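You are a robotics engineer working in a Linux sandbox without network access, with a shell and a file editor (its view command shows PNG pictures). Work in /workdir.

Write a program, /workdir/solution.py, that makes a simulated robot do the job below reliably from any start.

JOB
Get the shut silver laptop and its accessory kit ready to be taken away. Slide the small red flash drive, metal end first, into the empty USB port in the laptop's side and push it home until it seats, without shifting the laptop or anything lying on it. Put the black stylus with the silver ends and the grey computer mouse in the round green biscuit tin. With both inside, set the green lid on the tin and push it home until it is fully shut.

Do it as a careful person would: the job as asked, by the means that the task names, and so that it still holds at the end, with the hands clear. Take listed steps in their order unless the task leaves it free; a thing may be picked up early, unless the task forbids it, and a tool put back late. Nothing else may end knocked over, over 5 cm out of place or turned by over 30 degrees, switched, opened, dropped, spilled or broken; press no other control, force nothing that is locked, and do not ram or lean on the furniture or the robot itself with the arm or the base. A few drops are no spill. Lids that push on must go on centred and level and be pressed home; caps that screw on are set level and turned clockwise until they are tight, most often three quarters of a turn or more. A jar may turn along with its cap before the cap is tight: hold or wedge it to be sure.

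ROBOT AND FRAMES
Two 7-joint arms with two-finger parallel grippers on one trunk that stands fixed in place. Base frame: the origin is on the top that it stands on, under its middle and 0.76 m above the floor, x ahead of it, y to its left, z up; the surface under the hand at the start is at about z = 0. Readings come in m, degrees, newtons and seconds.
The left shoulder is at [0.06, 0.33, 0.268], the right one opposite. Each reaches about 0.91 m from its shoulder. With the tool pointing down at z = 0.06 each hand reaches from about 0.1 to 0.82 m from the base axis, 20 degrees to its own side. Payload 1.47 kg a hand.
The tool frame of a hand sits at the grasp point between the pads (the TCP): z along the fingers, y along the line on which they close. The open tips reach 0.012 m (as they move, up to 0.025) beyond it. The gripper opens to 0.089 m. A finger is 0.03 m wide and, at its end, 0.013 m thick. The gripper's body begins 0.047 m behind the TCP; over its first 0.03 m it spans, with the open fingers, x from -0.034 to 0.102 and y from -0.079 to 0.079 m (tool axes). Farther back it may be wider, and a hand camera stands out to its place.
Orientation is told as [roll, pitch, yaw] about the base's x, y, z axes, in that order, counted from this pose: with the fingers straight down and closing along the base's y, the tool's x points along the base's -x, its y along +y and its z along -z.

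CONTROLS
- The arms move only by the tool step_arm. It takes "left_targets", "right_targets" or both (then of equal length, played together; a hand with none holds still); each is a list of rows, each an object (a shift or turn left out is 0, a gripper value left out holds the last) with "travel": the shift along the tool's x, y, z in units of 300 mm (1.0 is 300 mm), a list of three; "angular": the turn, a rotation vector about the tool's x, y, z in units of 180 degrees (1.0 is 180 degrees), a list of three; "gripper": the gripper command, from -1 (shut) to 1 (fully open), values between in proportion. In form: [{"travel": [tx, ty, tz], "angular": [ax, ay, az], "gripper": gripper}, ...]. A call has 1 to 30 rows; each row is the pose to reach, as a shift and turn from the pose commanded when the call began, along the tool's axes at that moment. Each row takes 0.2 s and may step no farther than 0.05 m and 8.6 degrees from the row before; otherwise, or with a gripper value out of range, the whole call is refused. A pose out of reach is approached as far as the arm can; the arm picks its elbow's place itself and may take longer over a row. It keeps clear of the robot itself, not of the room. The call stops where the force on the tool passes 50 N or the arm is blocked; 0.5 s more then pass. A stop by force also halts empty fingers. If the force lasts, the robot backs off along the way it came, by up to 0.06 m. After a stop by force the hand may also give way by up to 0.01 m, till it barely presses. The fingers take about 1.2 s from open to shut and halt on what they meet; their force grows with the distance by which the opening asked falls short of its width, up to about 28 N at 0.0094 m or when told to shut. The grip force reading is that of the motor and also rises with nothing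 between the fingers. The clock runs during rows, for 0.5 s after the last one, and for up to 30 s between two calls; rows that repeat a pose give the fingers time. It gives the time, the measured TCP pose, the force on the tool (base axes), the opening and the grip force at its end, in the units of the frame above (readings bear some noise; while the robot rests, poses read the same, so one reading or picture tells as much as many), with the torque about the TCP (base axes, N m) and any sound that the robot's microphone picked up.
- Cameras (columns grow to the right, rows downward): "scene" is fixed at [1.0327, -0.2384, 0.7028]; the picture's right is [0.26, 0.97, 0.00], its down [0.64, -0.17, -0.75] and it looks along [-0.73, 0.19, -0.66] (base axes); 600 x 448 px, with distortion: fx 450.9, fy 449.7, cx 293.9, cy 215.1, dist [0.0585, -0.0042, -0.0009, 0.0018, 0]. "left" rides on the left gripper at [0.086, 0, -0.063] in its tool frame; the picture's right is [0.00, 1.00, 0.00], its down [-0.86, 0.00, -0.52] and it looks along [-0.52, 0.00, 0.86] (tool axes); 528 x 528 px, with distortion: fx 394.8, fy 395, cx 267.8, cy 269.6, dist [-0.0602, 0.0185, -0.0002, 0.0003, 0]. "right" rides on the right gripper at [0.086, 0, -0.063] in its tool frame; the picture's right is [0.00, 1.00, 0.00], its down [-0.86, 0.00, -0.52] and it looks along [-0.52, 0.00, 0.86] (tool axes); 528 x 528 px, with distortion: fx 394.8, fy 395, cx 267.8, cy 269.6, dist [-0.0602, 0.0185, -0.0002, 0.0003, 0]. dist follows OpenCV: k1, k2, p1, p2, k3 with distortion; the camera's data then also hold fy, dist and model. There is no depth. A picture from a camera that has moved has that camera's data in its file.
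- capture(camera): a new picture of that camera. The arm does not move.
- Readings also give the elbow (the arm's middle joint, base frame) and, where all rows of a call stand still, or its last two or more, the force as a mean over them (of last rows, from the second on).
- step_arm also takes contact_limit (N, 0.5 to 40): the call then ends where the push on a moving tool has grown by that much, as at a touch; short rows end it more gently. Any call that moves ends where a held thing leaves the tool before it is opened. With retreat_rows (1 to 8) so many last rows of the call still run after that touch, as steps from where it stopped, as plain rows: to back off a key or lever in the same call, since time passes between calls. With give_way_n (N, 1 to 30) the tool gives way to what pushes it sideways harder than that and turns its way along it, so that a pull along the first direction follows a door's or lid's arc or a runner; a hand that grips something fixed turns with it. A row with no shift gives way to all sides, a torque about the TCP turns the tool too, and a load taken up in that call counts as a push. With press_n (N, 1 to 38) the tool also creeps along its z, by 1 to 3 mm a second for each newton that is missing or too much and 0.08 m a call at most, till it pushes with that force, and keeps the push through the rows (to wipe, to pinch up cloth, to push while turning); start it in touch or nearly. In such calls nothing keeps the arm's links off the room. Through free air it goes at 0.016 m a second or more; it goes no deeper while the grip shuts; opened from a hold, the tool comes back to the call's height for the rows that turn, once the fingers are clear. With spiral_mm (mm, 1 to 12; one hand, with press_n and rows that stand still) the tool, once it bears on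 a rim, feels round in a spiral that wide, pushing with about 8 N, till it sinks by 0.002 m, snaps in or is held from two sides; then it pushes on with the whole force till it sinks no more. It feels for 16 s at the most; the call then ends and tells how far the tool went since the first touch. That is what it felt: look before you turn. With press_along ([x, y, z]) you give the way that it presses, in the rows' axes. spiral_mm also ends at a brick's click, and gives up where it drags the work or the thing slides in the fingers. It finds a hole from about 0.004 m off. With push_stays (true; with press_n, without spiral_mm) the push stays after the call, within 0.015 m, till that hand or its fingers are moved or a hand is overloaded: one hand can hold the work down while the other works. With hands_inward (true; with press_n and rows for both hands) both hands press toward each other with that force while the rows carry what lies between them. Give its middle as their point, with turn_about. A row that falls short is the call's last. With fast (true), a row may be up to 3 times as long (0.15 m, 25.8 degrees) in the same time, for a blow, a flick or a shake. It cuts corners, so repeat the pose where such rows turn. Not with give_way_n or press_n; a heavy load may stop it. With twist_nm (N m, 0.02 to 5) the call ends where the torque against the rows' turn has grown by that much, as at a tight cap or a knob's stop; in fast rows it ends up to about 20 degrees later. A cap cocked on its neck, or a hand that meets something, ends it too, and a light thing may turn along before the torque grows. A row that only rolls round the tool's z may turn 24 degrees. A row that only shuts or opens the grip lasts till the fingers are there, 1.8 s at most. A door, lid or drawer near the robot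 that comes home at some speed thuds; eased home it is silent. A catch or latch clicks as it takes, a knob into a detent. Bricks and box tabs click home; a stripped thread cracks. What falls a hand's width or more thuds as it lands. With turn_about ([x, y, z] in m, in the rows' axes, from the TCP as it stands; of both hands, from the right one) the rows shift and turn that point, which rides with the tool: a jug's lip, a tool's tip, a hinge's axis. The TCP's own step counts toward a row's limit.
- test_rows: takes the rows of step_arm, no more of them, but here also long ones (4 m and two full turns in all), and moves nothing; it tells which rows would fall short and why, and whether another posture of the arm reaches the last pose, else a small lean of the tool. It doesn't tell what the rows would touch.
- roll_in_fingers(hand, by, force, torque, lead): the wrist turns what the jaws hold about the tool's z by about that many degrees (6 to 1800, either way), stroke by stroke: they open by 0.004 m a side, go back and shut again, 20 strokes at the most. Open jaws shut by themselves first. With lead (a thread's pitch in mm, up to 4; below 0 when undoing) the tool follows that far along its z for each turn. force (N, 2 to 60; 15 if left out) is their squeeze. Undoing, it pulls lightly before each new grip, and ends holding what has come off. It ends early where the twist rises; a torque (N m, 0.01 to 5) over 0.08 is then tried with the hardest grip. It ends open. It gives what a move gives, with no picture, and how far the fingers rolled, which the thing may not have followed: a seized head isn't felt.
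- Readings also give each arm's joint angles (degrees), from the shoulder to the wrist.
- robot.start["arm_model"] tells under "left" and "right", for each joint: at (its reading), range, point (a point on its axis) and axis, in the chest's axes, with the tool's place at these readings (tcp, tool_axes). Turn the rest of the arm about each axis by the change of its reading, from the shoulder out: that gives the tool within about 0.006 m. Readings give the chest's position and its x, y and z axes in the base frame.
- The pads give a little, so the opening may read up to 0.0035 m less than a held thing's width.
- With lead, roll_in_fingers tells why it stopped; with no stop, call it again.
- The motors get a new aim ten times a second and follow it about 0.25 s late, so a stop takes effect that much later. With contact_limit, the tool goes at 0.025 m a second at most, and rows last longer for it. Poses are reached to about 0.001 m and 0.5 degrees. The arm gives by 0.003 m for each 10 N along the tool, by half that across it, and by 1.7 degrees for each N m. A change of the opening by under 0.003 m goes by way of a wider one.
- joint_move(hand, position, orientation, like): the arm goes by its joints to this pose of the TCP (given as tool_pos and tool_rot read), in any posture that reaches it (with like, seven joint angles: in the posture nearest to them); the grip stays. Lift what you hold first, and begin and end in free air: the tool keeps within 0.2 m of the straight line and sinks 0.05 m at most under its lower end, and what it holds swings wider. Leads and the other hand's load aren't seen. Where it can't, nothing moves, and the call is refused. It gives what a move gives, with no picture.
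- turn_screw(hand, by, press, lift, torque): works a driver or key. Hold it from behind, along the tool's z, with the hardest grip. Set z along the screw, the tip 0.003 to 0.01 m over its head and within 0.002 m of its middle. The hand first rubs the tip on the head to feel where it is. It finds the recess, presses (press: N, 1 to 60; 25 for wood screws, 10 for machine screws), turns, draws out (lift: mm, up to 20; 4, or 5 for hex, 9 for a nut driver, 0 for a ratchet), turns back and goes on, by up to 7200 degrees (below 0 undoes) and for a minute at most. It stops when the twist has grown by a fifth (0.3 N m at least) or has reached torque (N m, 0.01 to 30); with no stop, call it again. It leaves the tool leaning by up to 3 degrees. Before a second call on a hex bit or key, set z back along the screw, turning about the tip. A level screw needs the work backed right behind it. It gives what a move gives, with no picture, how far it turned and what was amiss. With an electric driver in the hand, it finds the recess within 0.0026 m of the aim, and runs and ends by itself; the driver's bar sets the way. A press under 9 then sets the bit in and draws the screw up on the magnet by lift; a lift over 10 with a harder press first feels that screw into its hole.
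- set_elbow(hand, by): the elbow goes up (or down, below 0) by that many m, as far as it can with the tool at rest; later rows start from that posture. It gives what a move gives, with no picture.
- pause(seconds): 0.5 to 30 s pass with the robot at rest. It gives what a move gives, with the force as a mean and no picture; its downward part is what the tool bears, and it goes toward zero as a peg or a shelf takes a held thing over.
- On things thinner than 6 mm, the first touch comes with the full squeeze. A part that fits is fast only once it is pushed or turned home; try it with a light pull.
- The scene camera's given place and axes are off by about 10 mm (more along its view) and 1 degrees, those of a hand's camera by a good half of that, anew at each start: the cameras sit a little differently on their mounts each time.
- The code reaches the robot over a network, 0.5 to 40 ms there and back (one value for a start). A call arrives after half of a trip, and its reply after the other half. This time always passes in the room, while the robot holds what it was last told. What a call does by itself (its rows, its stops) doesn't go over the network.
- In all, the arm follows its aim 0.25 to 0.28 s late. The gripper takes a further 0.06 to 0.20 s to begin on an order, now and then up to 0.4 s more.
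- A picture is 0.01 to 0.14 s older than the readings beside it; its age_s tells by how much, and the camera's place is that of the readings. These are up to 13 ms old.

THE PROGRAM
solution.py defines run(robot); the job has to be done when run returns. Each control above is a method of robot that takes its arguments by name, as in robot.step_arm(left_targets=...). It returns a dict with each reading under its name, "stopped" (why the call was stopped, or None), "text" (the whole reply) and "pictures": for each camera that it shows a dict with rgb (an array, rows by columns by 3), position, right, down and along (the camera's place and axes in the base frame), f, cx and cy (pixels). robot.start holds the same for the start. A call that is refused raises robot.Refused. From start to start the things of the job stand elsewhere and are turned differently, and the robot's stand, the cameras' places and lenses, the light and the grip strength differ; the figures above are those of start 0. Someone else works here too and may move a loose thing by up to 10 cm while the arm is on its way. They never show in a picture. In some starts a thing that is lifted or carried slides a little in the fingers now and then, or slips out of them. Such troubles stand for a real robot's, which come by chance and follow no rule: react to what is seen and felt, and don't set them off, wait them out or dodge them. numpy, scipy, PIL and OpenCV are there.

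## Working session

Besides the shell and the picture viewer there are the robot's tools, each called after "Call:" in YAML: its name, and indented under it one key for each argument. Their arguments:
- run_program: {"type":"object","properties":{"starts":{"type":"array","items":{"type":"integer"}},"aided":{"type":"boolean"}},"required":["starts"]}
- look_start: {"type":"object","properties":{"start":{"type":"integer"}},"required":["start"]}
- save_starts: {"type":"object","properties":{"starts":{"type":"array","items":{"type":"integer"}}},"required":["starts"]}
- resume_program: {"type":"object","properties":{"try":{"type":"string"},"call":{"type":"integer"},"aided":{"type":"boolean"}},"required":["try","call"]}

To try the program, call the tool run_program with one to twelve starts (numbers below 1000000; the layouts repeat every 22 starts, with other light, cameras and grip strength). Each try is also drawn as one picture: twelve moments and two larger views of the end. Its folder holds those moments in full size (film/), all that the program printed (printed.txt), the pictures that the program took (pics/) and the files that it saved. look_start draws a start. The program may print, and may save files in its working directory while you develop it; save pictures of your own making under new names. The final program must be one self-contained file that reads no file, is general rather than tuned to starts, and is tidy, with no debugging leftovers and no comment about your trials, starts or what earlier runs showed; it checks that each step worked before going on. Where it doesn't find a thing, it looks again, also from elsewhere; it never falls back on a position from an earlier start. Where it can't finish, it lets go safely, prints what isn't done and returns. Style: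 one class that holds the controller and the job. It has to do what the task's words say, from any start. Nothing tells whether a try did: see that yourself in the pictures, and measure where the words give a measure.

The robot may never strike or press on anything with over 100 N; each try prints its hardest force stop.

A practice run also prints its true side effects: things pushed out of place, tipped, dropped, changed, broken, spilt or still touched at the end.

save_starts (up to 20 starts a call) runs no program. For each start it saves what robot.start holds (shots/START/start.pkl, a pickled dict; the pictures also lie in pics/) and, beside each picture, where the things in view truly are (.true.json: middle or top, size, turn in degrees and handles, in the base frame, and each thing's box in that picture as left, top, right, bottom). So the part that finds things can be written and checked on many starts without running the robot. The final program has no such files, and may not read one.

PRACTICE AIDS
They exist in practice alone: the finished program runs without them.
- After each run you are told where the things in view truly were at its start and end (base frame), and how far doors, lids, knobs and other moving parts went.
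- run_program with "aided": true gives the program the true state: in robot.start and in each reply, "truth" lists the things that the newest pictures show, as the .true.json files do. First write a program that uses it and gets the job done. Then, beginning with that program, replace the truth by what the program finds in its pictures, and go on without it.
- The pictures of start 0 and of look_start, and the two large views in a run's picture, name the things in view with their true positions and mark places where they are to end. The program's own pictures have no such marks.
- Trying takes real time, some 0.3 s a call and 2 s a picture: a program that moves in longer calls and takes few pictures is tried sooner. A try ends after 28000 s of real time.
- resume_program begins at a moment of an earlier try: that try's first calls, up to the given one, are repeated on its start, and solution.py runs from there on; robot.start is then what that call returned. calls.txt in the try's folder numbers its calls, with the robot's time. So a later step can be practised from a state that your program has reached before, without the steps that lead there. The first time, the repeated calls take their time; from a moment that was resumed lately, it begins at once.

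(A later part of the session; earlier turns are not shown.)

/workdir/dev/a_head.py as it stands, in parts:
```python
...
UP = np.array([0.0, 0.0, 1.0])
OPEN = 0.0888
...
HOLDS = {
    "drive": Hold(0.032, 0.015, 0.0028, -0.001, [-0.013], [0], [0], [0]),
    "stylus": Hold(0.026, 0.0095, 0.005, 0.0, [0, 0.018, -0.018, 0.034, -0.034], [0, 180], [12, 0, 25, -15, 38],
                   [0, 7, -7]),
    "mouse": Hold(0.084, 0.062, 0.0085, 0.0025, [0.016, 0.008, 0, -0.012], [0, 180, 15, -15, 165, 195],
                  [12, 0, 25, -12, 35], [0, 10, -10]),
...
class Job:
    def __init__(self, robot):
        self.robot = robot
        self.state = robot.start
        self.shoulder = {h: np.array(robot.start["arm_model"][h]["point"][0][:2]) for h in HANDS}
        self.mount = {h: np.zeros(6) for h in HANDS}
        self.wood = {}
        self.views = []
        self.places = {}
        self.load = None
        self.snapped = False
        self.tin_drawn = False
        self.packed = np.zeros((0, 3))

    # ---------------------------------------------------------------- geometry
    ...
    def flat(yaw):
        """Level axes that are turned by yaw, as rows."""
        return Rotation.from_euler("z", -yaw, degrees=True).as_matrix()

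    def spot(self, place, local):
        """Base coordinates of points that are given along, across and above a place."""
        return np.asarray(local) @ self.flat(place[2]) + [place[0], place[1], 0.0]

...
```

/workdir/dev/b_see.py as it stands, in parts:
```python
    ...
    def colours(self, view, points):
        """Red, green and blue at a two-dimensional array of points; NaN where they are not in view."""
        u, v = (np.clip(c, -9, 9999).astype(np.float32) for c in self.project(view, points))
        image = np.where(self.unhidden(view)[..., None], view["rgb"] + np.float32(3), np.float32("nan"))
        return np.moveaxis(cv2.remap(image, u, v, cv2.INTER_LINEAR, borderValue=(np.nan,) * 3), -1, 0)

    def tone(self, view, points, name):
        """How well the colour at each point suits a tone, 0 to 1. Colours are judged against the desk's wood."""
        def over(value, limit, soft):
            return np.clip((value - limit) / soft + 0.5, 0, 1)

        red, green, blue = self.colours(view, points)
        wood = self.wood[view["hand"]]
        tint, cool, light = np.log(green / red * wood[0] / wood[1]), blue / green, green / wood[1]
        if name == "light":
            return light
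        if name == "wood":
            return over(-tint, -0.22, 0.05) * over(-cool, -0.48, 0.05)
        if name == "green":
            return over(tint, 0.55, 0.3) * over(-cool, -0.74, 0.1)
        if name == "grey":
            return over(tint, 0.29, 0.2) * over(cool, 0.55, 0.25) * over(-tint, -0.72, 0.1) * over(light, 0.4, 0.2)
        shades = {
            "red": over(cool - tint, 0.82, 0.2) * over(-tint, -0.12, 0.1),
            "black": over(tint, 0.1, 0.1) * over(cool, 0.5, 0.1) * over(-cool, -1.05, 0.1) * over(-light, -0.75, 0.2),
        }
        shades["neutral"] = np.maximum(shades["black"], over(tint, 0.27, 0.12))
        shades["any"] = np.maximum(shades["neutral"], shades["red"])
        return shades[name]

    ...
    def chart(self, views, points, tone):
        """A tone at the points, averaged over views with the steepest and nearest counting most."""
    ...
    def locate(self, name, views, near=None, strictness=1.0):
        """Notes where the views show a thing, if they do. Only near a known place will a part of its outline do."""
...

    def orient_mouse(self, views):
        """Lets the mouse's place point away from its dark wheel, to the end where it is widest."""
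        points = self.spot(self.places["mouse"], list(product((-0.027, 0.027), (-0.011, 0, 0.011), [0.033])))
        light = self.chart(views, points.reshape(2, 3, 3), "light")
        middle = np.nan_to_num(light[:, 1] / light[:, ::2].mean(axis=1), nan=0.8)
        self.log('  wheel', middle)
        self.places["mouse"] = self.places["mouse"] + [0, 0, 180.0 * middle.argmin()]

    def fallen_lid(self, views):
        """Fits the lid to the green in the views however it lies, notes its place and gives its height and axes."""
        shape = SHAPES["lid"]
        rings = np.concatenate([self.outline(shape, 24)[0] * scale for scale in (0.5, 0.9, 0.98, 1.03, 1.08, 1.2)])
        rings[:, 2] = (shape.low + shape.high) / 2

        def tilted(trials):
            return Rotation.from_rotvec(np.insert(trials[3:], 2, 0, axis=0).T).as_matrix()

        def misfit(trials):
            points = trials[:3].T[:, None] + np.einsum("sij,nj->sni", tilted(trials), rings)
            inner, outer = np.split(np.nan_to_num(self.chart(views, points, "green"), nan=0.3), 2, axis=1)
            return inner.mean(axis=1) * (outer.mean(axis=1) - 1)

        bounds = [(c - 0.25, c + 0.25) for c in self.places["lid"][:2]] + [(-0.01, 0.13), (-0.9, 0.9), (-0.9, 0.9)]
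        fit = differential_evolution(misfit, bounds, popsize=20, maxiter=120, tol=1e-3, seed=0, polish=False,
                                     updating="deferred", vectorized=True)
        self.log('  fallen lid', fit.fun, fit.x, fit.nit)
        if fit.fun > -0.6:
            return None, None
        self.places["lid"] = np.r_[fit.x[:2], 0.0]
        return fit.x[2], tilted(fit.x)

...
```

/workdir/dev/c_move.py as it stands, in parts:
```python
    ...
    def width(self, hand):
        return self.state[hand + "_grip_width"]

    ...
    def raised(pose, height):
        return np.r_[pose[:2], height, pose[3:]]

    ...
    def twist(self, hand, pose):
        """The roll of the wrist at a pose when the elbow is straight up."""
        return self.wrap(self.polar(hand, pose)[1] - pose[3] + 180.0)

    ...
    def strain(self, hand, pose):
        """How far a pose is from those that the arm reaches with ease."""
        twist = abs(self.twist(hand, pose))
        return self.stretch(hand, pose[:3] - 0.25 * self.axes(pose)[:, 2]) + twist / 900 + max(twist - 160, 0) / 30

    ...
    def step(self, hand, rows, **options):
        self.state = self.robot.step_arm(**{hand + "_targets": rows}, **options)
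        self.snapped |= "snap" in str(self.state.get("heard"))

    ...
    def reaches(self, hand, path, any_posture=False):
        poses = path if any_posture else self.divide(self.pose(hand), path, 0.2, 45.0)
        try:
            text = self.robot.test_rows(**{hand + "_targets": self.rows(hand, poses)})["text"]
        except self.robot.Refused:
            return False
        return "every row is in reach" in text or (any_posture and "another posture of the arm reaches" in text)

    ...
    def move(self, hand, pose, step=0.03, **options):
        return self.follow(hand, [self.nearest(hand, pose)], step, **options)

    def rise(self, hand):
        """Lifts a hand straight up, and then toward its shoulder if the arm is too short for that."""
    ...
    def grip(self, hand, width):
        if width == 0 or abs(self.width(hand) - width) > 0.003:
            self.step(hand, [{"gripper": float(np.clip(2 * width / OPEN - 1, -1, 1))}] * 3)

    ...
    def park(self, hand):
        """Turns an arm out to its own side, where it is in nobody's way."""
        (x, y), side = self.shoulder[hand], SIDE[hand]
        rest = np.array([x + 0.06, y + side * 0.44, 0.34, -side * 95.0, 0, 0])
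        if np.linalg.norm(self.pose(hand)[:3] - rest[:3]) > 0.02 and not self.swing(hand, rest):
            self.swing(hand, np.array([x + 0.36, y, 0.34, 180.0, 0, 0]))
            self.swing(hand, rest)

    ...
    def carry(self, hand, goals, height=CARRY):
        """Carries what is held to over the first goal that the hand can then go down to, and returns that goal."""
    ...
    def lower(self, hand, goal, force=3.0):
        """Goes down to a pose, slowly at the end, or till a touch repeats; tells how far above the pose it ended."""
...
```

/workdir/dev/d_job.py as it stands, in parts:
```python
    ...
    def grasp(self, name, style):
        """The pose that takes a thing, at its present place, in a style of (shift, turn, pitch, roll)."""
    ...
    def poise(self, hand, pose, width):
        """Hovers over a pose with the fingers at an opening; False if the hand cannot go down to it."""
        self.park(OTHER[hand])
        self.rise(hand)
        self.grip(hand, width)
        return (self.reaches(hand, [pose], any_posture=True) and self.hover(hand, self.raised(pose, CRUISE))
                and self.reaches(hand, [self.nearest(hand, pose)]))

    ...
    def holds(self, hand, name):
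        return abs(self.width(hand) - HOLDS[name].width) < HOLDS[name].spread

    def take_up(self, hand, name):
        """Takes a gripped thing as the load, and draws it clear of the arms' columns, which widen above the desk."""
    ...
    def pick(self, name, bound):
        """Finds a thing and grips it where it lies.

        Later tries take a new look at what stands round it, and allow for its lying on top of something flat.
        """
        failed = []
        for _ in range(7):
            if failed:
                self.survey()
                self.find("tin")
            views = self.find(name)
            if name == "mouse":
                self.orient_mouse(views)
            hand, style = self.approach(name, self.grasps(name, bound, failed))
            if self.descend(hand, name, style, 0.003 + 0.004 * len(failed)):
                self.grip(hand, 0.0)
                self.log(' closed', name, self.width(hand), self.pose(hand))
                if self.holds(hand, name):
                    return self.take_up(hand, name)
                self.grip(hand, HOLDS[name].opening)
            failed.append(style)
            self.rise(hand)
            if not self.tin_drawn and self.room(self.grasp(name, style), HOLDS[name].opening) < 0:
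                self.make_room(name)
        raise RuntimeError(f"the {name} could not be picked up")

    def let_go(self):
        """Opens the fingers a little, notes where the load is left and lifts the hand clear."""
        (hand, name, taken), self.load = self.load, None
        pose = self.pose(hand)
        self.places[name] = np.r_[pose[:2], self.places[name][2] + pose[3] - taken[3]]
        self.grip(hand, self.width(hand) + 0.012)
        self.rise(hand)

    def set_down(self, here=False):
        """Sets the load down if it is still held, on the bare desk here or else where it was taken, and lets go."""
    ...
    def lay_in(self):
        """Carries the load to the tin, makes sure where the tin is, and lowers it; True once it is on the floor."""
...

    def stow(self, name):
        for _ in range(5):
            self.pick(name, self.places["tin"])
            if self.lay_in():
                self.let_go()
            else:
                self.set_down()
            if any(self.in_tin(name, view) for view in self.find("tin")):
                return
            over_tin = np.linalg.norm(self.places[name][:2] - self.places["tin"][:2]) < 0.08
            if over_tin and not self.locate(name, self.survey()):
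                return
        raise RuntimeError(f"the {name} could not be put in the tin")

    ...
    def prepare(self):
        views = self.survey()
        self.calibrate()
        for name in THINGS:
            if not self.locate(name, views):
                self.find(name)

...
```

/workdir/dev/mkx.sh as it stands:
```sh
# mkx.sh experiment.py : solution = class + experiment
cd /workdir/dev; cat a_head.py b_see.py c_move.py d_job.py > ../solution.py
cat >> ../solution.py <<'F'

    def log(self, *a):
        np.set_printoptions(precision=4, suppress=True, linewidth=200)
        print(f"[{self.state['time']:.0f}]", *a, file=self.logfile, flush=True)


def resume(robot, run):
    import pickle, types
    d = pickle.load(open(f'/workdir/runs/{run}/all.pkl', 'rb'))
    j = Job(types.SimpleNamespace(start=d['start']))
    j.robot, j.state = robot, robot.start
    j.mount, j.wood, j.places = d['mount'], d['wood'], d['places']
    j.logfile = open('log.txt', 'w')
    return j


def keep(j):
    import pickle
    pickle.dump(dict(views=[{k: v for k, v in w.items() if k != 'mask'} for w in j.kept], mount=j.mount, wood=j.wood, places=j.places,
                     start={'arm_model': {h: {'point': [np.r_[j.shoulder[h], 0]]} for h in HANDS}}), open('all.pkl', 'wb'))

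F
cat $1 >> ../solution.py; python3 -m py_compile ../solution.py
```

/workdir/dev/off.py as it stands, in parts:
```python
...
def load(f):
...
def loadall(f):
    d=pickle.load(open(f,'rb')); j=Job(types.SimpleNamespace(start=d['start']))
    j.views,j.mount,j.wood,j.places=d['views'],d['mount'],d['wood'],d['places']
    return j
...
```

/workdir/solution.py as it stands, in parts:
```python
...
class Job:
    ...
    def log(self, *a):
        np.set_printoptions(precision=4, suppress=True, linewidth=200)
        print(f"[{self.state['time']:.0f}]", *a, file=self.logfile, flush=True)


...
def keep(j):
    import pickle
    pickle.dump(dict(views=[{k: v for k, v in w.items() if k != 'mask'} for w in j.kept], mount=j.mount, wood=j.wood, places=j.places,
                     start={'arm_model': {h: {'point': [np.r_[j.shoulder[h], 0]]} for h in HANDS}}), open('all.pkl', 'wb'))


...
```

Call:
run_program:
  starts: [1160,1182]
  aided: true

```text
start 1160: the program ran to its end; ended at 177 s after 116 calls; force stops 0; side effects: mouse tipped; picture: runs/067_start1160/film.png
truly, at the start (base frame, m): stylus middle [0.205, -0.243, 0.005], turned -177.0 degrees; tin top [0.253, 0.037, 0.004], turned -31.0 degrees; computer mouse middle [0.299, -0.156, 0.019], turned 105.0 degrees; biscuit tin middle [0.253, 0.037, 0.043], turned -31.0 degrees; kitchen scale tare button middle [0.503, 0.135, 0.06], slid to -0.0 (shut 0.0, open 0.002); kitchen scale middle [0.589, 0.19, 0.053], turned -90.0 degrees; laptop lid middle [0.548, 0.15, 0.014], turned to -0.0 degrees (shut 0.0, open 105.0); memory card middle [0.342, -0.315, 0.001], turned -20.0 degrees; mug middle [0.48, -0.41, 0.053], turned 115.0 degrees; notebook middle [0.59, 0.19, 0.037],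 turned 0.0 degrees; laptop middle [0.55, 0.15, 0.007], turned -85.0 degrees; lid middle [0.28, 0.31, 0.017], turned -90.0 degrees; flash drive middle [0.486, -0.12, 0.004], turned -90.0 degrees; notebook middle [0.59, 0.19, 0.025], turned 0.0 degrees; stylus stand middle [0.575, -0.31, 0.025], turned -90.0 degrees; pencil middle [0.669, -0.344, 0.089], turned -9.0 degrees
truly, at the end (base frame, m): stylus middle [0.149, -0.239, 0.005], turned 165.0 degrees; tin top [0.253, 0.037, 0.004], turned -31.0 degrees; computer mouse middle [0.253, 0.037, 0.022], turned 5.0 degrees; biscuit tin middle [0.253, 0.037, 0.043], turned -31.0 degrees; kitchen scale tare button middle [0.503, 0.135, 0.06], slid to -0.0 (shut 0.0, open 0.002); flash drive middle [0.486, -0.12, 0.004], turned -90.0 degrees; power bank middle [0.315, 0.77, 0.012], turned -90.0 degrees; laptop lid middle [0.548, 0.15, 0.014], turned to -0.0 degrees (shut 0.0, open 105.0); lid middle [0.28, 0.31, 0.017], turned -90.0 degrees; laptop middle [0.55, 0.15, 0.007], turned -85.0 degrees; kitchen scale middle [0.589, 0.19, 0.053], turned -90.0 degrees; notebook middle [0.59, 0.19, 0.037], turned 0.0 degrees; charging cord middle [0.373, 0.634, 0.002]; memory card middle [0.342, -0.315, 0.001], turned -20.0 degrees; memory card middle [0.625, -0.002, 0.009], turned 5.0 degrees; notebook middle [0.59, 0.19, 0.025], turned 0.0 degrees
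truly, parts that move: kitchen scale tare button slides from 0 (shut) to 2 (open) mm: -0 at the start, -0 to -0 on the way, -0 at the end; laptop lid turns from 0 (shut) to 105 (open) degrees: -0 at the start, -0 to -0 on the way, -0 at the end; kitchen timer dial turns from 0 (shut) to 355 (open) degrees: 0 at the start, 0 to 0 on the way, 0 at the end

start 1182: the program ran to its end; ended at 214 s after 138 calls; force stops 0; side effects: mouse tipped; picture: runs/067_start1182/film.png
truly, at the start (base frame, m): stylus middle [0.205, -0.243, 0.005], turned -177.0 degrees; tin top [0.253, 0.037, 0.004], turned -31.0 degrees; computer mouse middle [0.299, -0.156, 0.019], turned 105.0 degrees; biscuit tin middle [0.253, 0.037, 0.043], turned -31.0 degrees; kitchen scale tare button middle [0.503, 0.135, 0.06], slid to -0.0 (shut 0.0, open 0.002); kitchen scale middle [0.589, 0.19, 0.053], turned -90.0 degrees; notebook middle [0.59, 0.19, 0.037], turned 0.0 degrees; laptop lid middle [0.548, 0.15, 0.014], turned to -0.0 degrees (shut 0.0, open 105.0); memory card middle [0.342, -0.315, 0.001], turned -20.0 degrees; notebook middle [0.59, 0.19, 0.025], turned 0.0 degrees; laptop middle [0.55, 0.15, 0.007], turned -85.0 degrees; mug middle [0.48, -0.41, 0.053], turned 115.0 degrees; flash drive middle [0.486, -0.12, 0.004], turned -90.0 degrees; stylus stand middle [0.575, -0.31, 0.025], turned -90.0 degrees; pencil middle [0.669, -0.344, 0.089], turned -9.0 degrees; lid middle [0.28, 0.31, 0.017], turned -90.0 degrees
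truly, at the end (base frame, m): stylus middle [0.205, -0.243, 0.005], turned -177.0 degrees; tin top [0.253, 0.037, 0.004], turned -31.0 degrees; computer mouse middle [0.268, 0.068, 0.022], turned 157.0 degrees; biscuit tin middle [0.253, 0.037, 0.043], turned -31.0 degrees; kitchen scale tare button middle [0.503, 0.135, 0.06], slid to -0.0 (shut 0.0, open 0.002); flash drive middle [0.492, -0.051, 0.004], turned 130.0 degrees; power bank middle [0.315, 0.77, 0.012], turned -90.0 degrees; laptop lid middle [0.548, 0.15, 0.014], turned to -0.0 degrees (shut 0.0, open 105.0); lid middle [0.28, 0.31, 0.017], turned -90.0 degrees; laptop middle [0.55, 0.15, 0.007], turned -85.0 degrees; kitchen scale middle [0.589, 0.19, 0.053], turned -90.0 degrees; notebook middle [0.59, 0.19, 0.037], turned 0.0 degrees; charging cord middle [0.373, 0.634, 0.002]; memory card middle [0.625, -0.002, 0.009], turned 5.0 degrees; memory card middle [0.342, -0.315, 0.001], turned -20.0 degrees; notebook middle [0.59, 0.19, 0.025], turned 0.0 degrees
truly, parts that move: kitchen scale tare button slides from 0 (shut) to 2 (open) mm: -0 at the start, -0 to -0 on the way, -0 at the end; laptop lid turns from 0 (shut) to 105 (open) degrees: -0 at the start, -0 to -0 on the way, -0 at the end; kitchen timer dial turns from 0 (shut) to 355 (open) degrees: 0 at the start, 0 to 0 on the way, 0 at the end
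```

```bash
cd /workdir; for s in 1160 1182; do echo == $s; grep -v 'locate \(tin\|lid\|laptop\|stylus\|drive\)' runs/067_start$s/log.txt | cut -c1-190; done; cd dev; cat > e38.py <<'F'
from off import *
tiles=[]
for s in sys.argv[1:]:
    j=loadall(s+'/all.pkl')
    tiles.append(np.hstack([cv2.resize(v['rgb'],(320,320)) for v in j.views[-5:]]))
cv2.imwrite('m.png',np.vstack(tiles)[...,::-1])
F
python3 e38.py ../runs/067_*
```

```text
== 1160
[53]   locate mouse True [ 0.3002 -0.1543 12.7592] 0.92/1.00 0.42/0.72 0.36/0.37
[87]   stop right [   0.3984   -0.2413    0.1489 -164.7      64.6       0.2   ] None None
[88]   stop right [   0.3993   -0.2412    0.1387 -164.3      67.6      -0.6   ] None None
[91]   stop right [   0.3993   -0.2412    0.1387 -164.4      67.6      -0.5   ] None None
[92]   stop right [   0.3993   -0.2412    0.1388 -165.       67.2       0.2   ] None None
[92] flip {'name': 'computer mouse', 'centre': [0.302, -0.181, 0.019], 'size': [0.063, 0.112, 0.038], 'yaw': -93.0, 'tilt': 14, 'foot_top_z': [-0.007, 0.045]}
[92]   stop right [   0.3993   -0.2412    0.1388 -165.       67.2       0.1   ] None None
[93]   stop right [   0.3993   -0.2412    0.1388 -165.       67.2       0.1   ] None None
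[95]   stop right [   0.3993   -0.2412    0.1387 -165.       67.2       0.1   ] None None
[96]   stop right [   0.3993   -0.2412    0.1387 -165.       67.2       0.1   ] None None
[116]   stop right [   0.4031   -0.2397    0.1516 -164.2      68.7      -0.6   ] None None
[117]   stop right [   0.403    -0.2403    0.1491 -164.7      69.3      -0.1   ] None None
[119]   stop right [   0.403    -0.2403    0.1491 -164.7      69.3      -0.1   ] None None
[122] flip {'name': 'computer mouse', 'centre': [0.248, -0.229, 0.018], 'size': [0.063, 0.112, 0.038], 'yaw': -10.0, 'tilt': 175, 'foot_top_z': [-0.006, 0.042]}
[122] NOW STOW
[132]   locate mouse True [ 0.2471 -0.229  79.6455] 0.93/0.83
[132]   wheel [1.0031 0.9859]
[138] approach mouse left (0.016, 180, 12, 0) (np.float64(0.0), np.float64(0.0), np.float64(0.089), 0) [ 66.  16.   5.  92.   5.  61. -32.]
[141]   locate mouse True [  0.2469  -0.2236 257.2821] 0.93/0.74 0.93/0.74
[141]  descend mouse shift [-0.7423  5.4804  0.     -2.3634  0.      0.    ]
[149]   locate mouse True [  0.2482  -0.2273 258.708 ] 0.58/0.89 0.62/0.89
[149]  descend mouse shift [ 1.6827 -3.7342 -0.      1.426   0.      0.    ]
[151]  closed mouse 0.0603 [ 0.2455 -0.2376  0.0241 77.2    12.4     0.    ]
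[151] berth mouse 0.36 (np.float64(0.49935639028762685), array([ 0.2531,  0.0271,  0.0281, 92.2   , 12.4   ,  0.    ]))
[165]   stop left [ 0.2531  0.0274  0.0281 92.3    12.5     0.1   ] stopped in row 6 (left hand): the force on the tool changed by as much as was asked; the c None
[165]  lowered -6.938893903907228e-18 0.0603
[177] in tin mouse 0.99 [ 0.001 -0.001 92.   ]
[177] DONE
== 1182
[55]   locate mouse True [ 0.2987 -0.1543 12.7394] 0.93/0.95 0.35/0.38
[88]   stop right [   0.4019   -0.2371    0.1508 -165.      -35.        0.1   ] stopped in row 1 (right hand): the held thing left the tool; the commanded pose is now the None
[92]   stop right [   0.4004   -0.2401    0.0956 -165.2      61.8       0.1   ] None None
[95]   stop right [   0.3858   -0.2441    0.1079 -165.3      61.8       0.1   ] None None
[98] flip {'name': 'computer mouse', 'centre': [0.572, -0.178, 0.018], 'size': [0.063, 0.112, 0.038], 'yaw': 91.0, 'tilt': 175, 'foot_top_z': [-0.006, 0.042]}
[98] NOW STOW
[104]   locate mouse True [ 0.5702 -0.1775  1.1106] 0.95/0.83
[104]   wheel [1.0024 0.9933]
[107] approach mouse right (0.016, 0, 12, 0) (np.float64(0.0), np.float64(0.0), np.float64(0.163), 0) [ 12.  -1.   7. 115.  -4.  55.  19.]
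[109]   locate mouse True [  0.5675  -0.1764 184.116 ] 0.96/0.76 0.96/0.74
[109]  descend mouse shift [-2.6571  0.1626  0.      3.0054  0.      0.    ]
[117]   locate mouse True [  0.5616  -0.1806 178.0518] 0.70/0.62 0.70/0.61
[117]  descend mouse shift [-5.9775 -2.2137 -0.     -6.0642  0.      0.    ]
[119]  closed mouse 0.0636 [   0.5484   -0.1775    0.0269 -175.9      12.3      -0.1   ]
[119] berth mouse 0.4 (np.float64(0.47123725300977376), array([   0.2517,    0.0436,    0.031 , -130.9   ,   12.3   ,    0.    ]))
[121]   stop right [   0.5185   -0.1307    0.1669 -169.6      12.1       0.2   ] stopped in row 9 (right hand): the held thing left the tool; the commanded pose is now the None
[121] set down mouse False 0.0001
[130] in tin mouse 0.47 [  0.016   0.048 160.   ]
[134]   locate mouse True [  0.4397  -0.1578 197.8322] 0.96/0.84
[134]   wheel [1.0965 1.0179]
[138] approach mouse right (0.016, 180, 12, 0) (np.float64(0.0), np.float64(0.0), np.float64(0.089), 0) [ 42. -18. -15. 132.  -8.  55.  13.]
[140]   locate mouse True [  0.4381  -0.1583 378.3459] 0.96/0.74 0.43/0.57 0.96/0.74
[140]  descend mouse shift [-1.635  -0.3623 -0.      0.5137  0.      0.    ]
[148]   locate mouse True [  0.4396  -0.1579 376.763 ] 0.71/0.92 0.71/0.92
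[148]  descend mouse shift [ 1.572   0.0363  0.     -1.5829  0.      0.    ]
[150]  closed mouse 0.0603 [   0.4507   -0.1547    0.0259 -161.7      12.        0.2   ]
[150] berth mouse 0.32 (np.float64(0.38056193050751463), array([   0.2567,    0.0465,    0.03  , -116.7   ,   12.    ,    0.    ]))
[152]   stop right [   0.4467   -0.1486    0.165  -160.9      12.2       0.3   ] stopped in row 7 (right hand): the held thing left the tool; the commanded pose is now the None
[152] set down mouse False 0.0003
[162] in tin mouse 0.47 [  0.017   0.047 156.   ]
[170]   locate mouse True [  0.4254  -0.162  382.429 ] 0.94/0.87 0.62/0.88
[170]   wheel [0.9859 0.9406]
[179] approach mouse right (0.016, 0, 12, 0) (np.float64(0.0), np.float64(0.0), np.float64(0.077), 0) [ 34. -28.  -8. 140.  -6.  56.   7.]
[182]   locate mouse True [  0.423   -0.1622 562.7359] 0.95/0.78 0.95/0.74
[182]  descend mouse shift [-2.3796 -0.3105 -0.      0.3069  0.      0.    ]
[190]   locate mouse True [  0.4296  -0.1621 566.4773] 0.69/0.63 0.69/0.61
[190]  descend mouse shift [ 7.0303 -0.9659  0.      3.7413  0.      0.    ]
[191]  closed mouse 0.063 [   0.4053   -0.1697    0.024  -157.       12.1      -0.4   ]
[191] berth mouse 0.45 (np.float64(0.515678652467783), array([   0.2568,    0.0469,    0.028 , -112.    ,   12.1   ,   -0.4   ]))
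[205]   stop right [   0.2568    0.0486    0.0287 -112.       12.1      -0.3   ] stopped in row 6 (right hand): the force on the tool changed by as much as was asked; the  None
[205]  lowered 0.0006999999999999958 0.0624
[214] in tin mouse 0.97 [ 0.014  0.029 68.   ]
[214] DONE
```

View /workdir/dev/m.png

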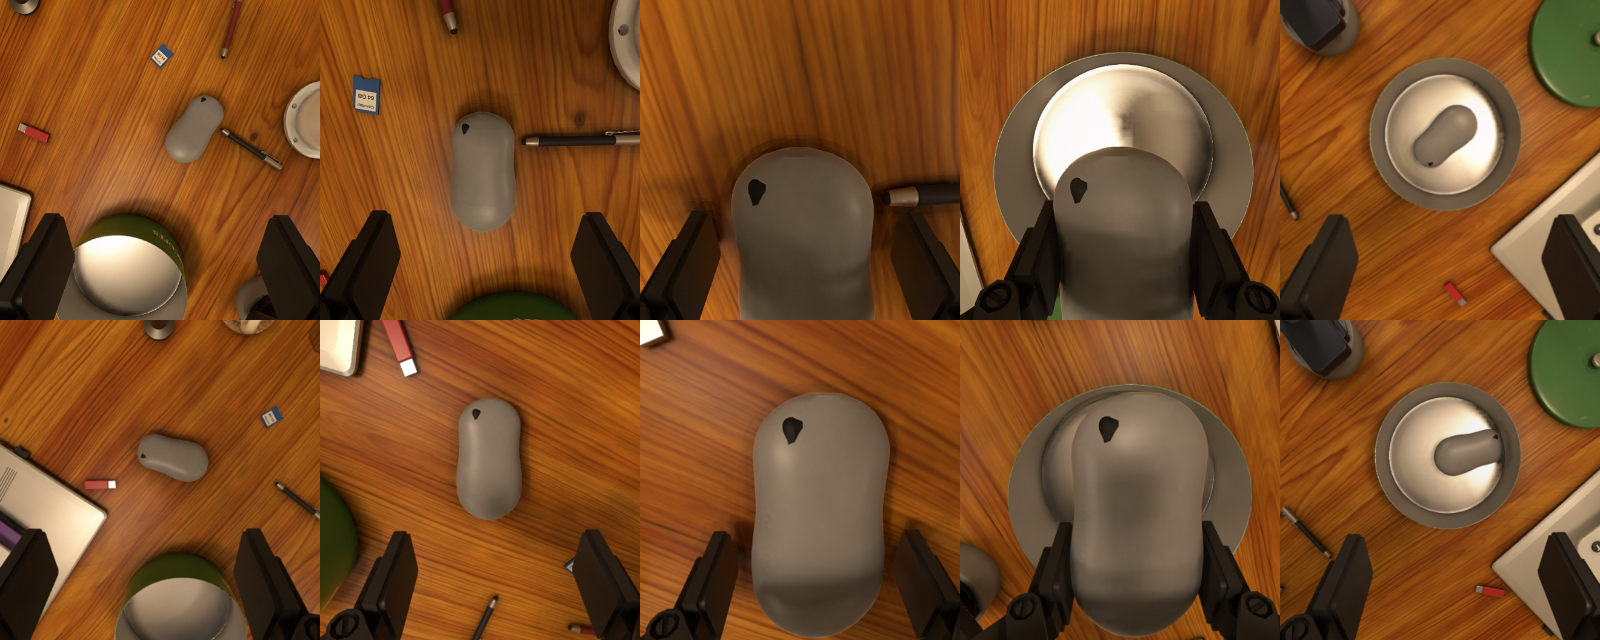

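```bash
cd /workdir/dev; cat > x46.py <<'F'

def truth(robot, cams=('right', 'scene')):
    for cam in cams:
        for t in robot.capture(camera=cam)['truth']:
            if t['name'] == 'computer mouse':
                return t


def run(robot):
    j = Job(robot)
    j.logfile = open('log.txt', 'w')
    h = 'right'
    t = next(t for t in robot.start['truth'] if t['name'] == 'computer mouse')
    j.park('left')
    j.places['mouse'] = np.r_[t['centre'][:2], t['yaw'] - 90]
    turn = 0 if abs(j.twist(h, np.r_[t['centre'][:2], 0, t['yaw'] - 90])) < 90 else 180
    pose = j.grasp('mouse', (0.02, turn, 0, 0))
    j.poise(h, pose, 0.084)
    j.move(h, j.raised(pose, 0.08))
    for delta in (0.003, 0.002, 0.0013, 0.0008, 0.0004):
        j.places['mouse'] = np.r_[t['centre'][:2], t['yaw'] - 90]
        pose = j.grasp('mouse', (0.02, turn, 0, 0))
        j.lower(h, pose)
        j.grip(h, 0.0)
        w = j.width(h)
        j.step(h, [{"gripper": 2 * (w - delta) / OPEN - 1}] * 5)
        j.log('delta', delta, 'w', w, j.width(h), 'F', j.state[h + '_grip_force'])
        for z in (0.02, 0.04, 0.07):
            j.move(h, j.raised(pose, pose[2] + z), 0.005)
            t = truth(robot)
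            j.log('  z', z, t['centre'], t['tilt'], j.width(h), j.state[h + '_grip_force'], j.state[h + '_ft_force'])
        j.move(h, pose, 0.004, contact_limit=3.0)
        j.grip(h, 0.084)
        j.move(h, j.raised(pose, 0.1))
        t = truth(robot)
        j.log('  end', t)
        if t['tilt'] > 20:
            break
F
sh mkx.sh x46.py
```

```text
(no output)
```

Call:
run_program:
  starts: [1160]
  aided: true

```text
start 1160: the program ran to its end; ended at 112 s after 76 calls; force stops 0; side effects: none; picture: runs/068_start1160/film.png
truly, at the start (base frame, m): stylus middle [0.205, -0.243, 0.005], turned -177.0 degrees; tin top [0.253, 0.037, 0.004], turned -31.0 degrees; computer mouse middle [0.299, -0.156, 0.019], turned 105.0 degrees; biscuit tin middle [0.253, 0.037, 0.043], turned -31.0 degrees; kitchen scale tare button middle [0.503, 0.135, 0.06], slid to -0.0 (shut 0.0, open 0.002); kitchen scale middle [0.589, 0.19, 0.053], turned -90.0 degrees; laptop lid middle [0.548, 0.15, 0.014], turned to -0.0 degrees (shut 0.0, open 105.0); memory card middle [0.342, -0.315, 0.001], turned -20.0 degrees; mug middle [0.48, -0.41, 0.053], turned 115.0 degrees; notebook middle [0.59, 0.19, 0.037], turned 0.0 degrees; laptop middle [0.55, 0.15, 0.007], turned -85.0 degrees; lid middle [0.28, 0.31, 0.017], turned -90.0 degrees; flash drive middle [0.486, -0.12, 0.004], turned -90.0 degrees; notebook middle [0.59, 0.19, 0.025], turned 0.0 degrees; stylus stand middle [0.575, -0.31, 0.025], turned -90.0 degrees; pencil middle [0.669, -0.344, 0.089], turned -9.0 degrees
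truly, at the end (base frame, m): stylus middle [0.205, -0.243, 0.005], turned -177.0 degrees; tin top [0.253, 0.037, 0.004], turned -31.0 degrees; computer mouse middle [0.304, -0.159, 0.019], turned 105.0 degrees; biscuit tin middle [0.253, 0.037, 0.043], turned -31.0 degrees; memory card middle [0.342, -0.315, 0.001], turned -20.0 degrees; flash drive middle [0.486, -0.12, 0.004], turned -90.0 degrees; stylus middle [0.262, -0.41, 0.005], turned -82.0 degrees; stylus stand middle [0.575, -0.31, 0.025], turned -90.0 degrees; mug middle [0.48, -0.41, 0.053], turned 115.0 degrees; coaster middle [0.487, -0.426, 0.003], turned -90.0 degrees; kitchen scale tare button middle [0.503, 0.135, 0.06], slid to -0.0 (shut 0.0, open 0.002); memory card middle [0.625, -0.002, 0.009], turned 5.0 degrees; power bank middle [0.315, 0.77, 0.012], turned -90.0 degrees; laptop lid middle [0.548, 0.15, 0.014], turned to -0.0 degrees (shut 0.0, open 105.0); pencil middle [0.669, -0.344, 0.089], turned -9.0 degrees; laptop middle [0.55, 0.15, 0.007], turned -85.0 degrees
truly, parts that move: kitchen scale tare button slides from 0 (shut) to 2 (open) mm: -0 at the start, -0 to -0 on the way, -0 at the end; laptop lid turns from 0 (shut) to 105 (open) degrees: -0 at the start, -0 to -0 on the way, -0 at the end
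```

```bash
cd /workdir; cut -c1-170 runs/068_*/log.txt
```

```text
[18] delta 0.003 w 0.0628 0.063 F 9.7
[19]   z 0.02 [0.302, -0.155, 0.036] 1 0.063 10.3 [-0.6, -0.1, -1.2]
[21]   z 0.04 [0.301, -0.157, 0.056] 1 0.063 10.3 [-0.4, 0.5, -0.6]
[23]   z 0.07 [0.302, -0.155, 0.085] 1 0.063 10.2 [-0.1, 0.0, -1.1]
[27]   stop right [   0.3198   -0.1506    0.0259 -165.        0.1       0.2   ] stopped in row 18 (right hand): the force on the tool changed by as much as was asked; the
[30]   end {'name': 'computer mouse', 'centre': [0.304, -0.156, 0.019], 'size': [0.063, 0.112, 0.038], 'yaw': 106.0, 'tilt': 0, 'foot_top_z': [0.0, 0.038]}
[38] delta 0.002 w 0.0625 0.0625 F 7.1
[40]   z 0.02 [0.304, -0.156, 0.041] 0 0.0625 7.5 [0.2, 0.5, -1.1]
[42]   z 0.04 [0.306, -0.157, 0.061] 0 0.0625 7.2 [0.6, -0.1, -0.7]
[44]   z 0.07 [0.305, -0.155, 0.092] 0 0.0625 7.1 [0.4, -0.1, -1.0]
[51]   end {'name': 'computer mouse', 'centre': [0.303, -0.155, 0.019], 'size': [0.063, 0.112, 0.038], 'yaw': 106.0, 'tilt': 0, 'foot_top_z': [0.0, 0.038]}
[59] delta 0.0013 w 0.0627 0.0627 F 4.9
[60]   z 0.02 [0.302, -0.153, 0.039] 0 0.0627 4.6 [0.4, -0.3, -0.6]
[62]   z 0.04 [0.302, -0.157, 0.058] 0 0.0627 5.2 [0.5, 0.3, -0.7]
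[64]   z 0.07 [0.3, -0.155, 0.088] 0 0.0627 4.8 [0.2, -0.4, -1.2]
[68]   stop right [   0.322    -0.1502    0.0244 -163.9       0.4      -0.2   ] stopped in row 18 (right hand): the force on the tool changed by as much as was asked; the
[71]   end {'name': 'computer mouse', 'centre': [0.301, -0.156, 0.019], 'size': [0.063, 0.112, 0.038], 'yaw': 105.0, 'tilt': 0, 'foot_top_z': [0.0, 0.038]}
[79] delta 0.0008 w 0.0629 0.0629 F 0.8
[81]   z 0.02 [0.302, -0.156, 0.019] 12 0.0623 0.5 [-0.6, -0.1, 0.0]
[82]   z 0.04 [0.302, -0.155, 0.019] 14 0.0623 0.0 [0.7, -0.1, 0.5]
[84]   z 0.07 [0.302, -0.155, 0.019] 14 0.0623 0.0 [-0.4, 0.5, 0.1]
[92]   end {'name': 'computer mouse', 'centre': [0.301, -0.158, 0.019], 'size': [0.063, 0.112, 0.038], 'yaw': 106.0, 'tilt': 0, 'foot_top_z': [0.0, 0.038]}
[100] delta 0.0004 w 0.063 0.063 F 1.9
[102]   z 0.02 [0.305, -0.158, 0.019] 6 0.0623 0.0 [-0.9, 0.3, 0.5]
[103]   z 0.04 [0.306, -0.16, 0.019] 0 0.0623 0.0 [0.5, 0.9, 0.7]
[105]   z 0.07 [0.306, -0.16, 0.019] 0 0.0623 0.0 [-0.4, -0.4, 0.9]
[112]   end {'name': 'computer mouse', 'centre': [0.304, -0.159, 0.019], 'size': [0.063, 0.112, 0.038], 'yaw': 105.0, 'tilt': 0, 'foot_top_z': [0.0, 0.038]}
```

```bash
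cd /workdir/dev; cat > e39.py <<'F'
from off import *
def widths(j,views,p):
    pts=j.spot(p,list(product((0.022,-0.022),np.linspace(-0.036,0.036,37),[0.02]))).reshape(2,37,3)
    return np.nan_to_num(j.chart(views,pts,'grey'))[:,np.abs(np.linspace(-0.036,0.036,37))>0.02].sum(axis=1)*2
def wheel(j,views,p):
    pts=j.spot(p,list(product((-0.027,0.027),(-0.011,0,0.011),[0.033]))).reshape(2,3,3)
    l=j.chart(views,pts,'light'); return l[:,1]/l[:,::2].mean(1)
j=loadall('/workdir/runs/059_start1156/all.pkl'); res=[]
for name,v,p,j.mount,j.wood in pickle.load(open('/tmp/mice.pkl','rb')):
    v.pop('mask'); p=p+[0,0,180*wheel(j,[v],p).argmin()]
    w=widths(j,[v],p); res.append(w[0]-w[1])
print('width difference, upright',np.sort(res).round(1))
for s in glob.glob('/workdir/runs/067_*'):
    j=loadall(s+'/all.pkl')
    for v in j.views[14:]:
        if v['pose'][2]>0.28 and j.locate('mouse',[v]): print('on back',widths(j,[v],j.places['mouse']),wheel(j,[v],j.places['mouse']))
res=[]
for f in sorted(glob.glob('/workdir/runs/0[345]*/all.pkl'))[::2]:
    j=loadall(f); V=j.views[:14]
    if len(j.views)>20 and j.locate('mouse',V): res.append(np.sort(wheel(j,V,j.places['mouse'])))
print('survey',np.sort(np.array(res)[:,0]),np.array(res)[:,1].min())
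F
python3 e39.py
```

```text
width difference, upright [7.1 7.1 7.2 7.2 7.2 7.3 7.3 7.4 7.4 7.5 7.5 7.5 7.5 7.5 7.6 7.7 7.7 7.7 7.7 7.7 7.7 7.7 7.7 7.7 7.8 7.8 7.8 7.8 7.8 7.8 7.8 7.8 7.9 7.9 7.9 7.9 7.9 8.  8.  8.  8.1 8.1 8.2 8.2 8.2 8.3 8.3
 8.5 8.5 8.5 8.7]
on back [21.82 14.8 ] [1.   0.99]
on back [14.75 21.85] [1.   0.99]
on back [14.07 21.42] [1.02 1.1 ]
on back [17.09 24.88] [1.01 1.01]
on back [13.92 21.35] [0.99 0.94]
survey [0.27 0.32 0.4  0.42 0.54 0.55 0.55 0.55 0.56 0.56 0.57 0.57 0.57 0.58 0.58 0.58 0.58 0.58 0.59 0.59 0.59 0.6  0.6  0.6  0.64 0.64 0.71 0.71 0.76 0.82 0.85 1.   1.   1.05] 0.9703950886842202
```

```bash
cd /workdir/dev; python3 - <<'F'
def sub(f,a,b):
    s=open(f).read(); assert s.count(a)==1,(f,a,s.count(a)); open(f,'w').write(s.replace(a,b))
s=open('b_see.py').read()
a=s.index('    def orient_mouse'); b=s.index('    def fallen_lid')
s=s[:a]+'''    def orient_mouse(self, views):
        """Lets the mouse's place point to the end where it is widest."""
        flanks = list(product((0.022, -0.022), (1, -1), np.linspace(0.022, 0.036, 8)))
        points = self.spot(self.places["mouse"], [[along, side * across, 0.02] for along, side, across in flanks])
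        widths = np.nan_to_num(self.chart(views, points.reshape(2, -1, 3), "grey")).sum(axis=1)
        self.log('  widths', widths * 2)
        self.places["mouse"] = self.places["mouse"] + [0, 0, 180.0 * widths.argmax()]

    def on_its_back(self, view):
        """Whether both ends of the mouse are in a view, and neither shows the dark wheel."""
        points = self.spot(self.places["mouse"], list(product((0.027, -0.027), (-0.011, 0, 0.011), [0.033])))
        light = self.colours(view, points.reshape(2, 3, 3)).sum(axis=0)
        self.log('  wheel', light[:, 1] / light[:, ::2].mean(axis=1))
        return bool(np.all(light[:, 1] > 0.82 * light[:, ::2].mean(axis=1)))

'''+s[b:]
open('b_see.py','w').write(s)
sub('b_see.py','''        if name == "light":
            return light
''','')
sub('a_head.py','''        self.tin_drawn = False
''','''        self.tin_drawn = False
        self.upturned = False
''')
sub('d_job.py','''                if self.holds(hand, name):
                    return self.take_up(hand, name)
''','''                if self.holds(hand, name):
                    self.upturned = name == "mouse" and self.on_its_back(self.views[-2])
                    return self.take_up(hand, name)
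''')
sub('d_job.py','''    def stow(self, name):
        for _ in range(5):
            self.pick(name, self.places["tin"])
            if self.lay_in():
''','''    def tumble(self, place):
        """Poses that grip the mouse at a place, stand it on its nose past the upright, and lay it down beyond."""
        steps = [(0.022, 0.028, 50), (0.022, 0.1, 50), (0.022, 0.1, -50), (0.022, 0.066, -50), (-0.018, 0.064, -35),
                 (-0.075, 0.026, 0)]
        return [np.r_[self.spot(place, [along, 0, height]), place[2], pitch, 0] for along, height, pitch in steps]

    def clearings(self, hand):
        """Places where the desk is bare and a hand has room to turn the mouse over, the best first."""
        patch = np.array(list(product(np.linspace(-0.2, 0.16, 19), np.linspace(-0.08, 0.08, 9), [0.0])))
        places = [np.r_[self.shoulder[hand] + radius * self.flat(bearing)[0, :2], yaw] for radius, bearing, yaw
                  in product(np.arange(0.28, 0.57, 0.04), range(-80, 81, 8), range(0, 360, 30))]
        bare = np.nan_to_num(self.chart(self.views, np.array([self.spot(place, patch) for place in places]), "wood"))
        costs = [max(self.strain(hand, pose) for pose in self.tumble(place)) for place in places]
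        order = np.argsort(costs - 12 * bare.mean(axis=1))
        self.log('clearings', [(places[k], round(costs[k], 2), round(bare[k].mean(), 3)) for k in order[:3]])
        return [places[k] for k in order[:20]]

    def turn_over(self):
        """Takes the mouse, which lies on its back, to a clearing and turns it over between lightly closed pads."""
        hand, name, taken = self.load
        here = self.places[name]
        offset = (taken[:3] - [*here[:2], 0]) @ self.flat(here[2]).T
        places = [place for place in self.clearings(hand)
                  if all(self.reaches(hand, [pose], any_posture=True) for pose in self.tumble(place)[:4:3])]
        goals = [np.r_[self.spot(place, offset), taken[3] + place[2] - here[2], taken[4:]] for place in places]
        goal = self.carry(hand, goals)
        if goal is None or not self.holds(hand, name) or self.lower(hand, goal - 0.001 * np.r_[UP, 0, 0, 0], 2.0) > 0.009:
            return self.set_down()
        self.let_go()
        self.places[name] = next(place for place, other in zip(places, goals) if other is goal)
        start, *path = self.tumble(self.places[name])
        if not self.poise(hand, start, HOLDS[name].opening):
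            return
        self.move(hand, self.raised(start, 0.09))
        if self.lower(hand, start) < 0.004:
            self.grip(hand, 0.0)
            self.log(' gripped', self.width(hand))
            if self.holds(hand, name) and all(self.move(hand, pose) for pose in path[:2]):
                self.log(' stood', self.lower(hand, path[2], 1.5))
                self.step(hand, [{"gripper": 2 * (self.width(hand) - 0.003) / OPEN - 1}] * 3)
                for pose in path[3:]:
                    self.move(hand, pose, 0.005, contact_limit=8.0)
                    self.log(' tumbling', self.pose(hand), self.width(hand), self.state[hand + '_grip_force'], self.state[hand + '_ft_force'])
            self.grip(hand, HOLDS[name].opening)
        self.rise(hand)

    def stow(self, name):
        for attempt in range(7):
            self.pick(name, self.places["tin"])
            if self.upturned and attempt < 4:
                self.turn_over()
                continue
            if self.lay_in():
''')
F
cat > x47.py <<'F'

def truth(robot, cams=('right', 'left', 'scene')):
    for cam in cams:
        for t in robot.capture(camera=cam)['truth']:
            if t['name'] == 'computer mouse':
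                return t


def run(robot):
    import traceback
    j = Job(robot)
    j.logfile = open('log.txt', 'w')
    try:
        j.prepare()
        for cycle in range(4):
            j.pick('mouse', j.places['tin'])
            j.log('UPTURNED', j.upturned)
            j.turn_over()
            j.log('TRUTH', truth(robot))
    except Exception:
        traceback.print_exc(file=j.logfile)
    keep(j)
F
sh mkx.sh x47.py
```

```text
(no output)
```

Call:
run_program:
  starts: [1160]
  aided: true

```text
start 1160: the program ran to its end; ended at 382 s after 368 calls; force stops 0; side effects: none; picture: runs/069_start1160/film.png
truly, at the start (base frame, m): stylus middle [0.205, -0.243, 0.005], turned -177.0 degrees; tin top [0.253, 0.037, 0.004], turned -31.0 degrees; computer mouse middle [0.299, -0.156, 0.019], turned 105.0 degrees; biscuit tin middle [0.253, 0.037, 0.043], turned -31.0 degrees; kitchen scale tare button middle [0.503, 0.135, 0.06], slid to -0.0 (shut 0.0, open 0.002); kitchen scale middle [0.589, 0.19, 0.053], turned -90.0 degrees; laptop lid middle [0.548, 0.15, 0.014], turned to -0.0 degrees (shut 0.0, open 105.0); memory card middle [0.342, -0.315, 0.001], turned -20.0 degrees; mug middle [0.48, -0.41, 0.053], turned 115.0 degrees; notebook middle [0.59, 0.19, 0.037], turned 0.0 degrees; laptop middle [0.55, 0.15, 0.007], turned -85.0 degrees; lid middle [0.28, 0.31, 0.017], turned -90.0 degrees; flash drive middle [0.486, -0.12, 0.004], turned -90.0 degrees; notebook middle [0.59, 0.19, 0.025], turned 0.0 degrees; stylus stand middle [0.575, -0.31, 0.025], turned -90.0 degrees; pencil middle [0.669, -0.344, 0.089], turned -9.0 degrees
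truly, at the end (base frame, m): stylus middle [0.205, -0.243, 0.005], turned -177.0 degrees; tin top [0.253, 0.037, 0.004], turned -31.0 degrees; computer mouse middle [0.171, -0.687, 0.019], turned 90.0 degrees; biscuit tin middle [0.253, 0.037, 0.043], turned -31.0 degrees; power bank middle [0.315, 0.77, 0.012], turned -90.0 degrees; stylus middle [0.262, -0.41, 0.005], turned -82.0 degrees; charging cord middle [0.373, 0.634, 0.002]
truly, parts that move: kitchen scale tare button slides from 0 (shut) to 2 (open) mm: -0 at the start, -0 to -0 on the way, -0 at the end; laptop lid turns from 0 (shut) to 105 (open) degrees: -0 at the start, -0 to -0 on the way, -0 at the end; kitchen timer dial turns from 0 (shut) to 355 (open) degrees: 0 at the start, 0 to 0.4 on the way, 0.4 at the end
```

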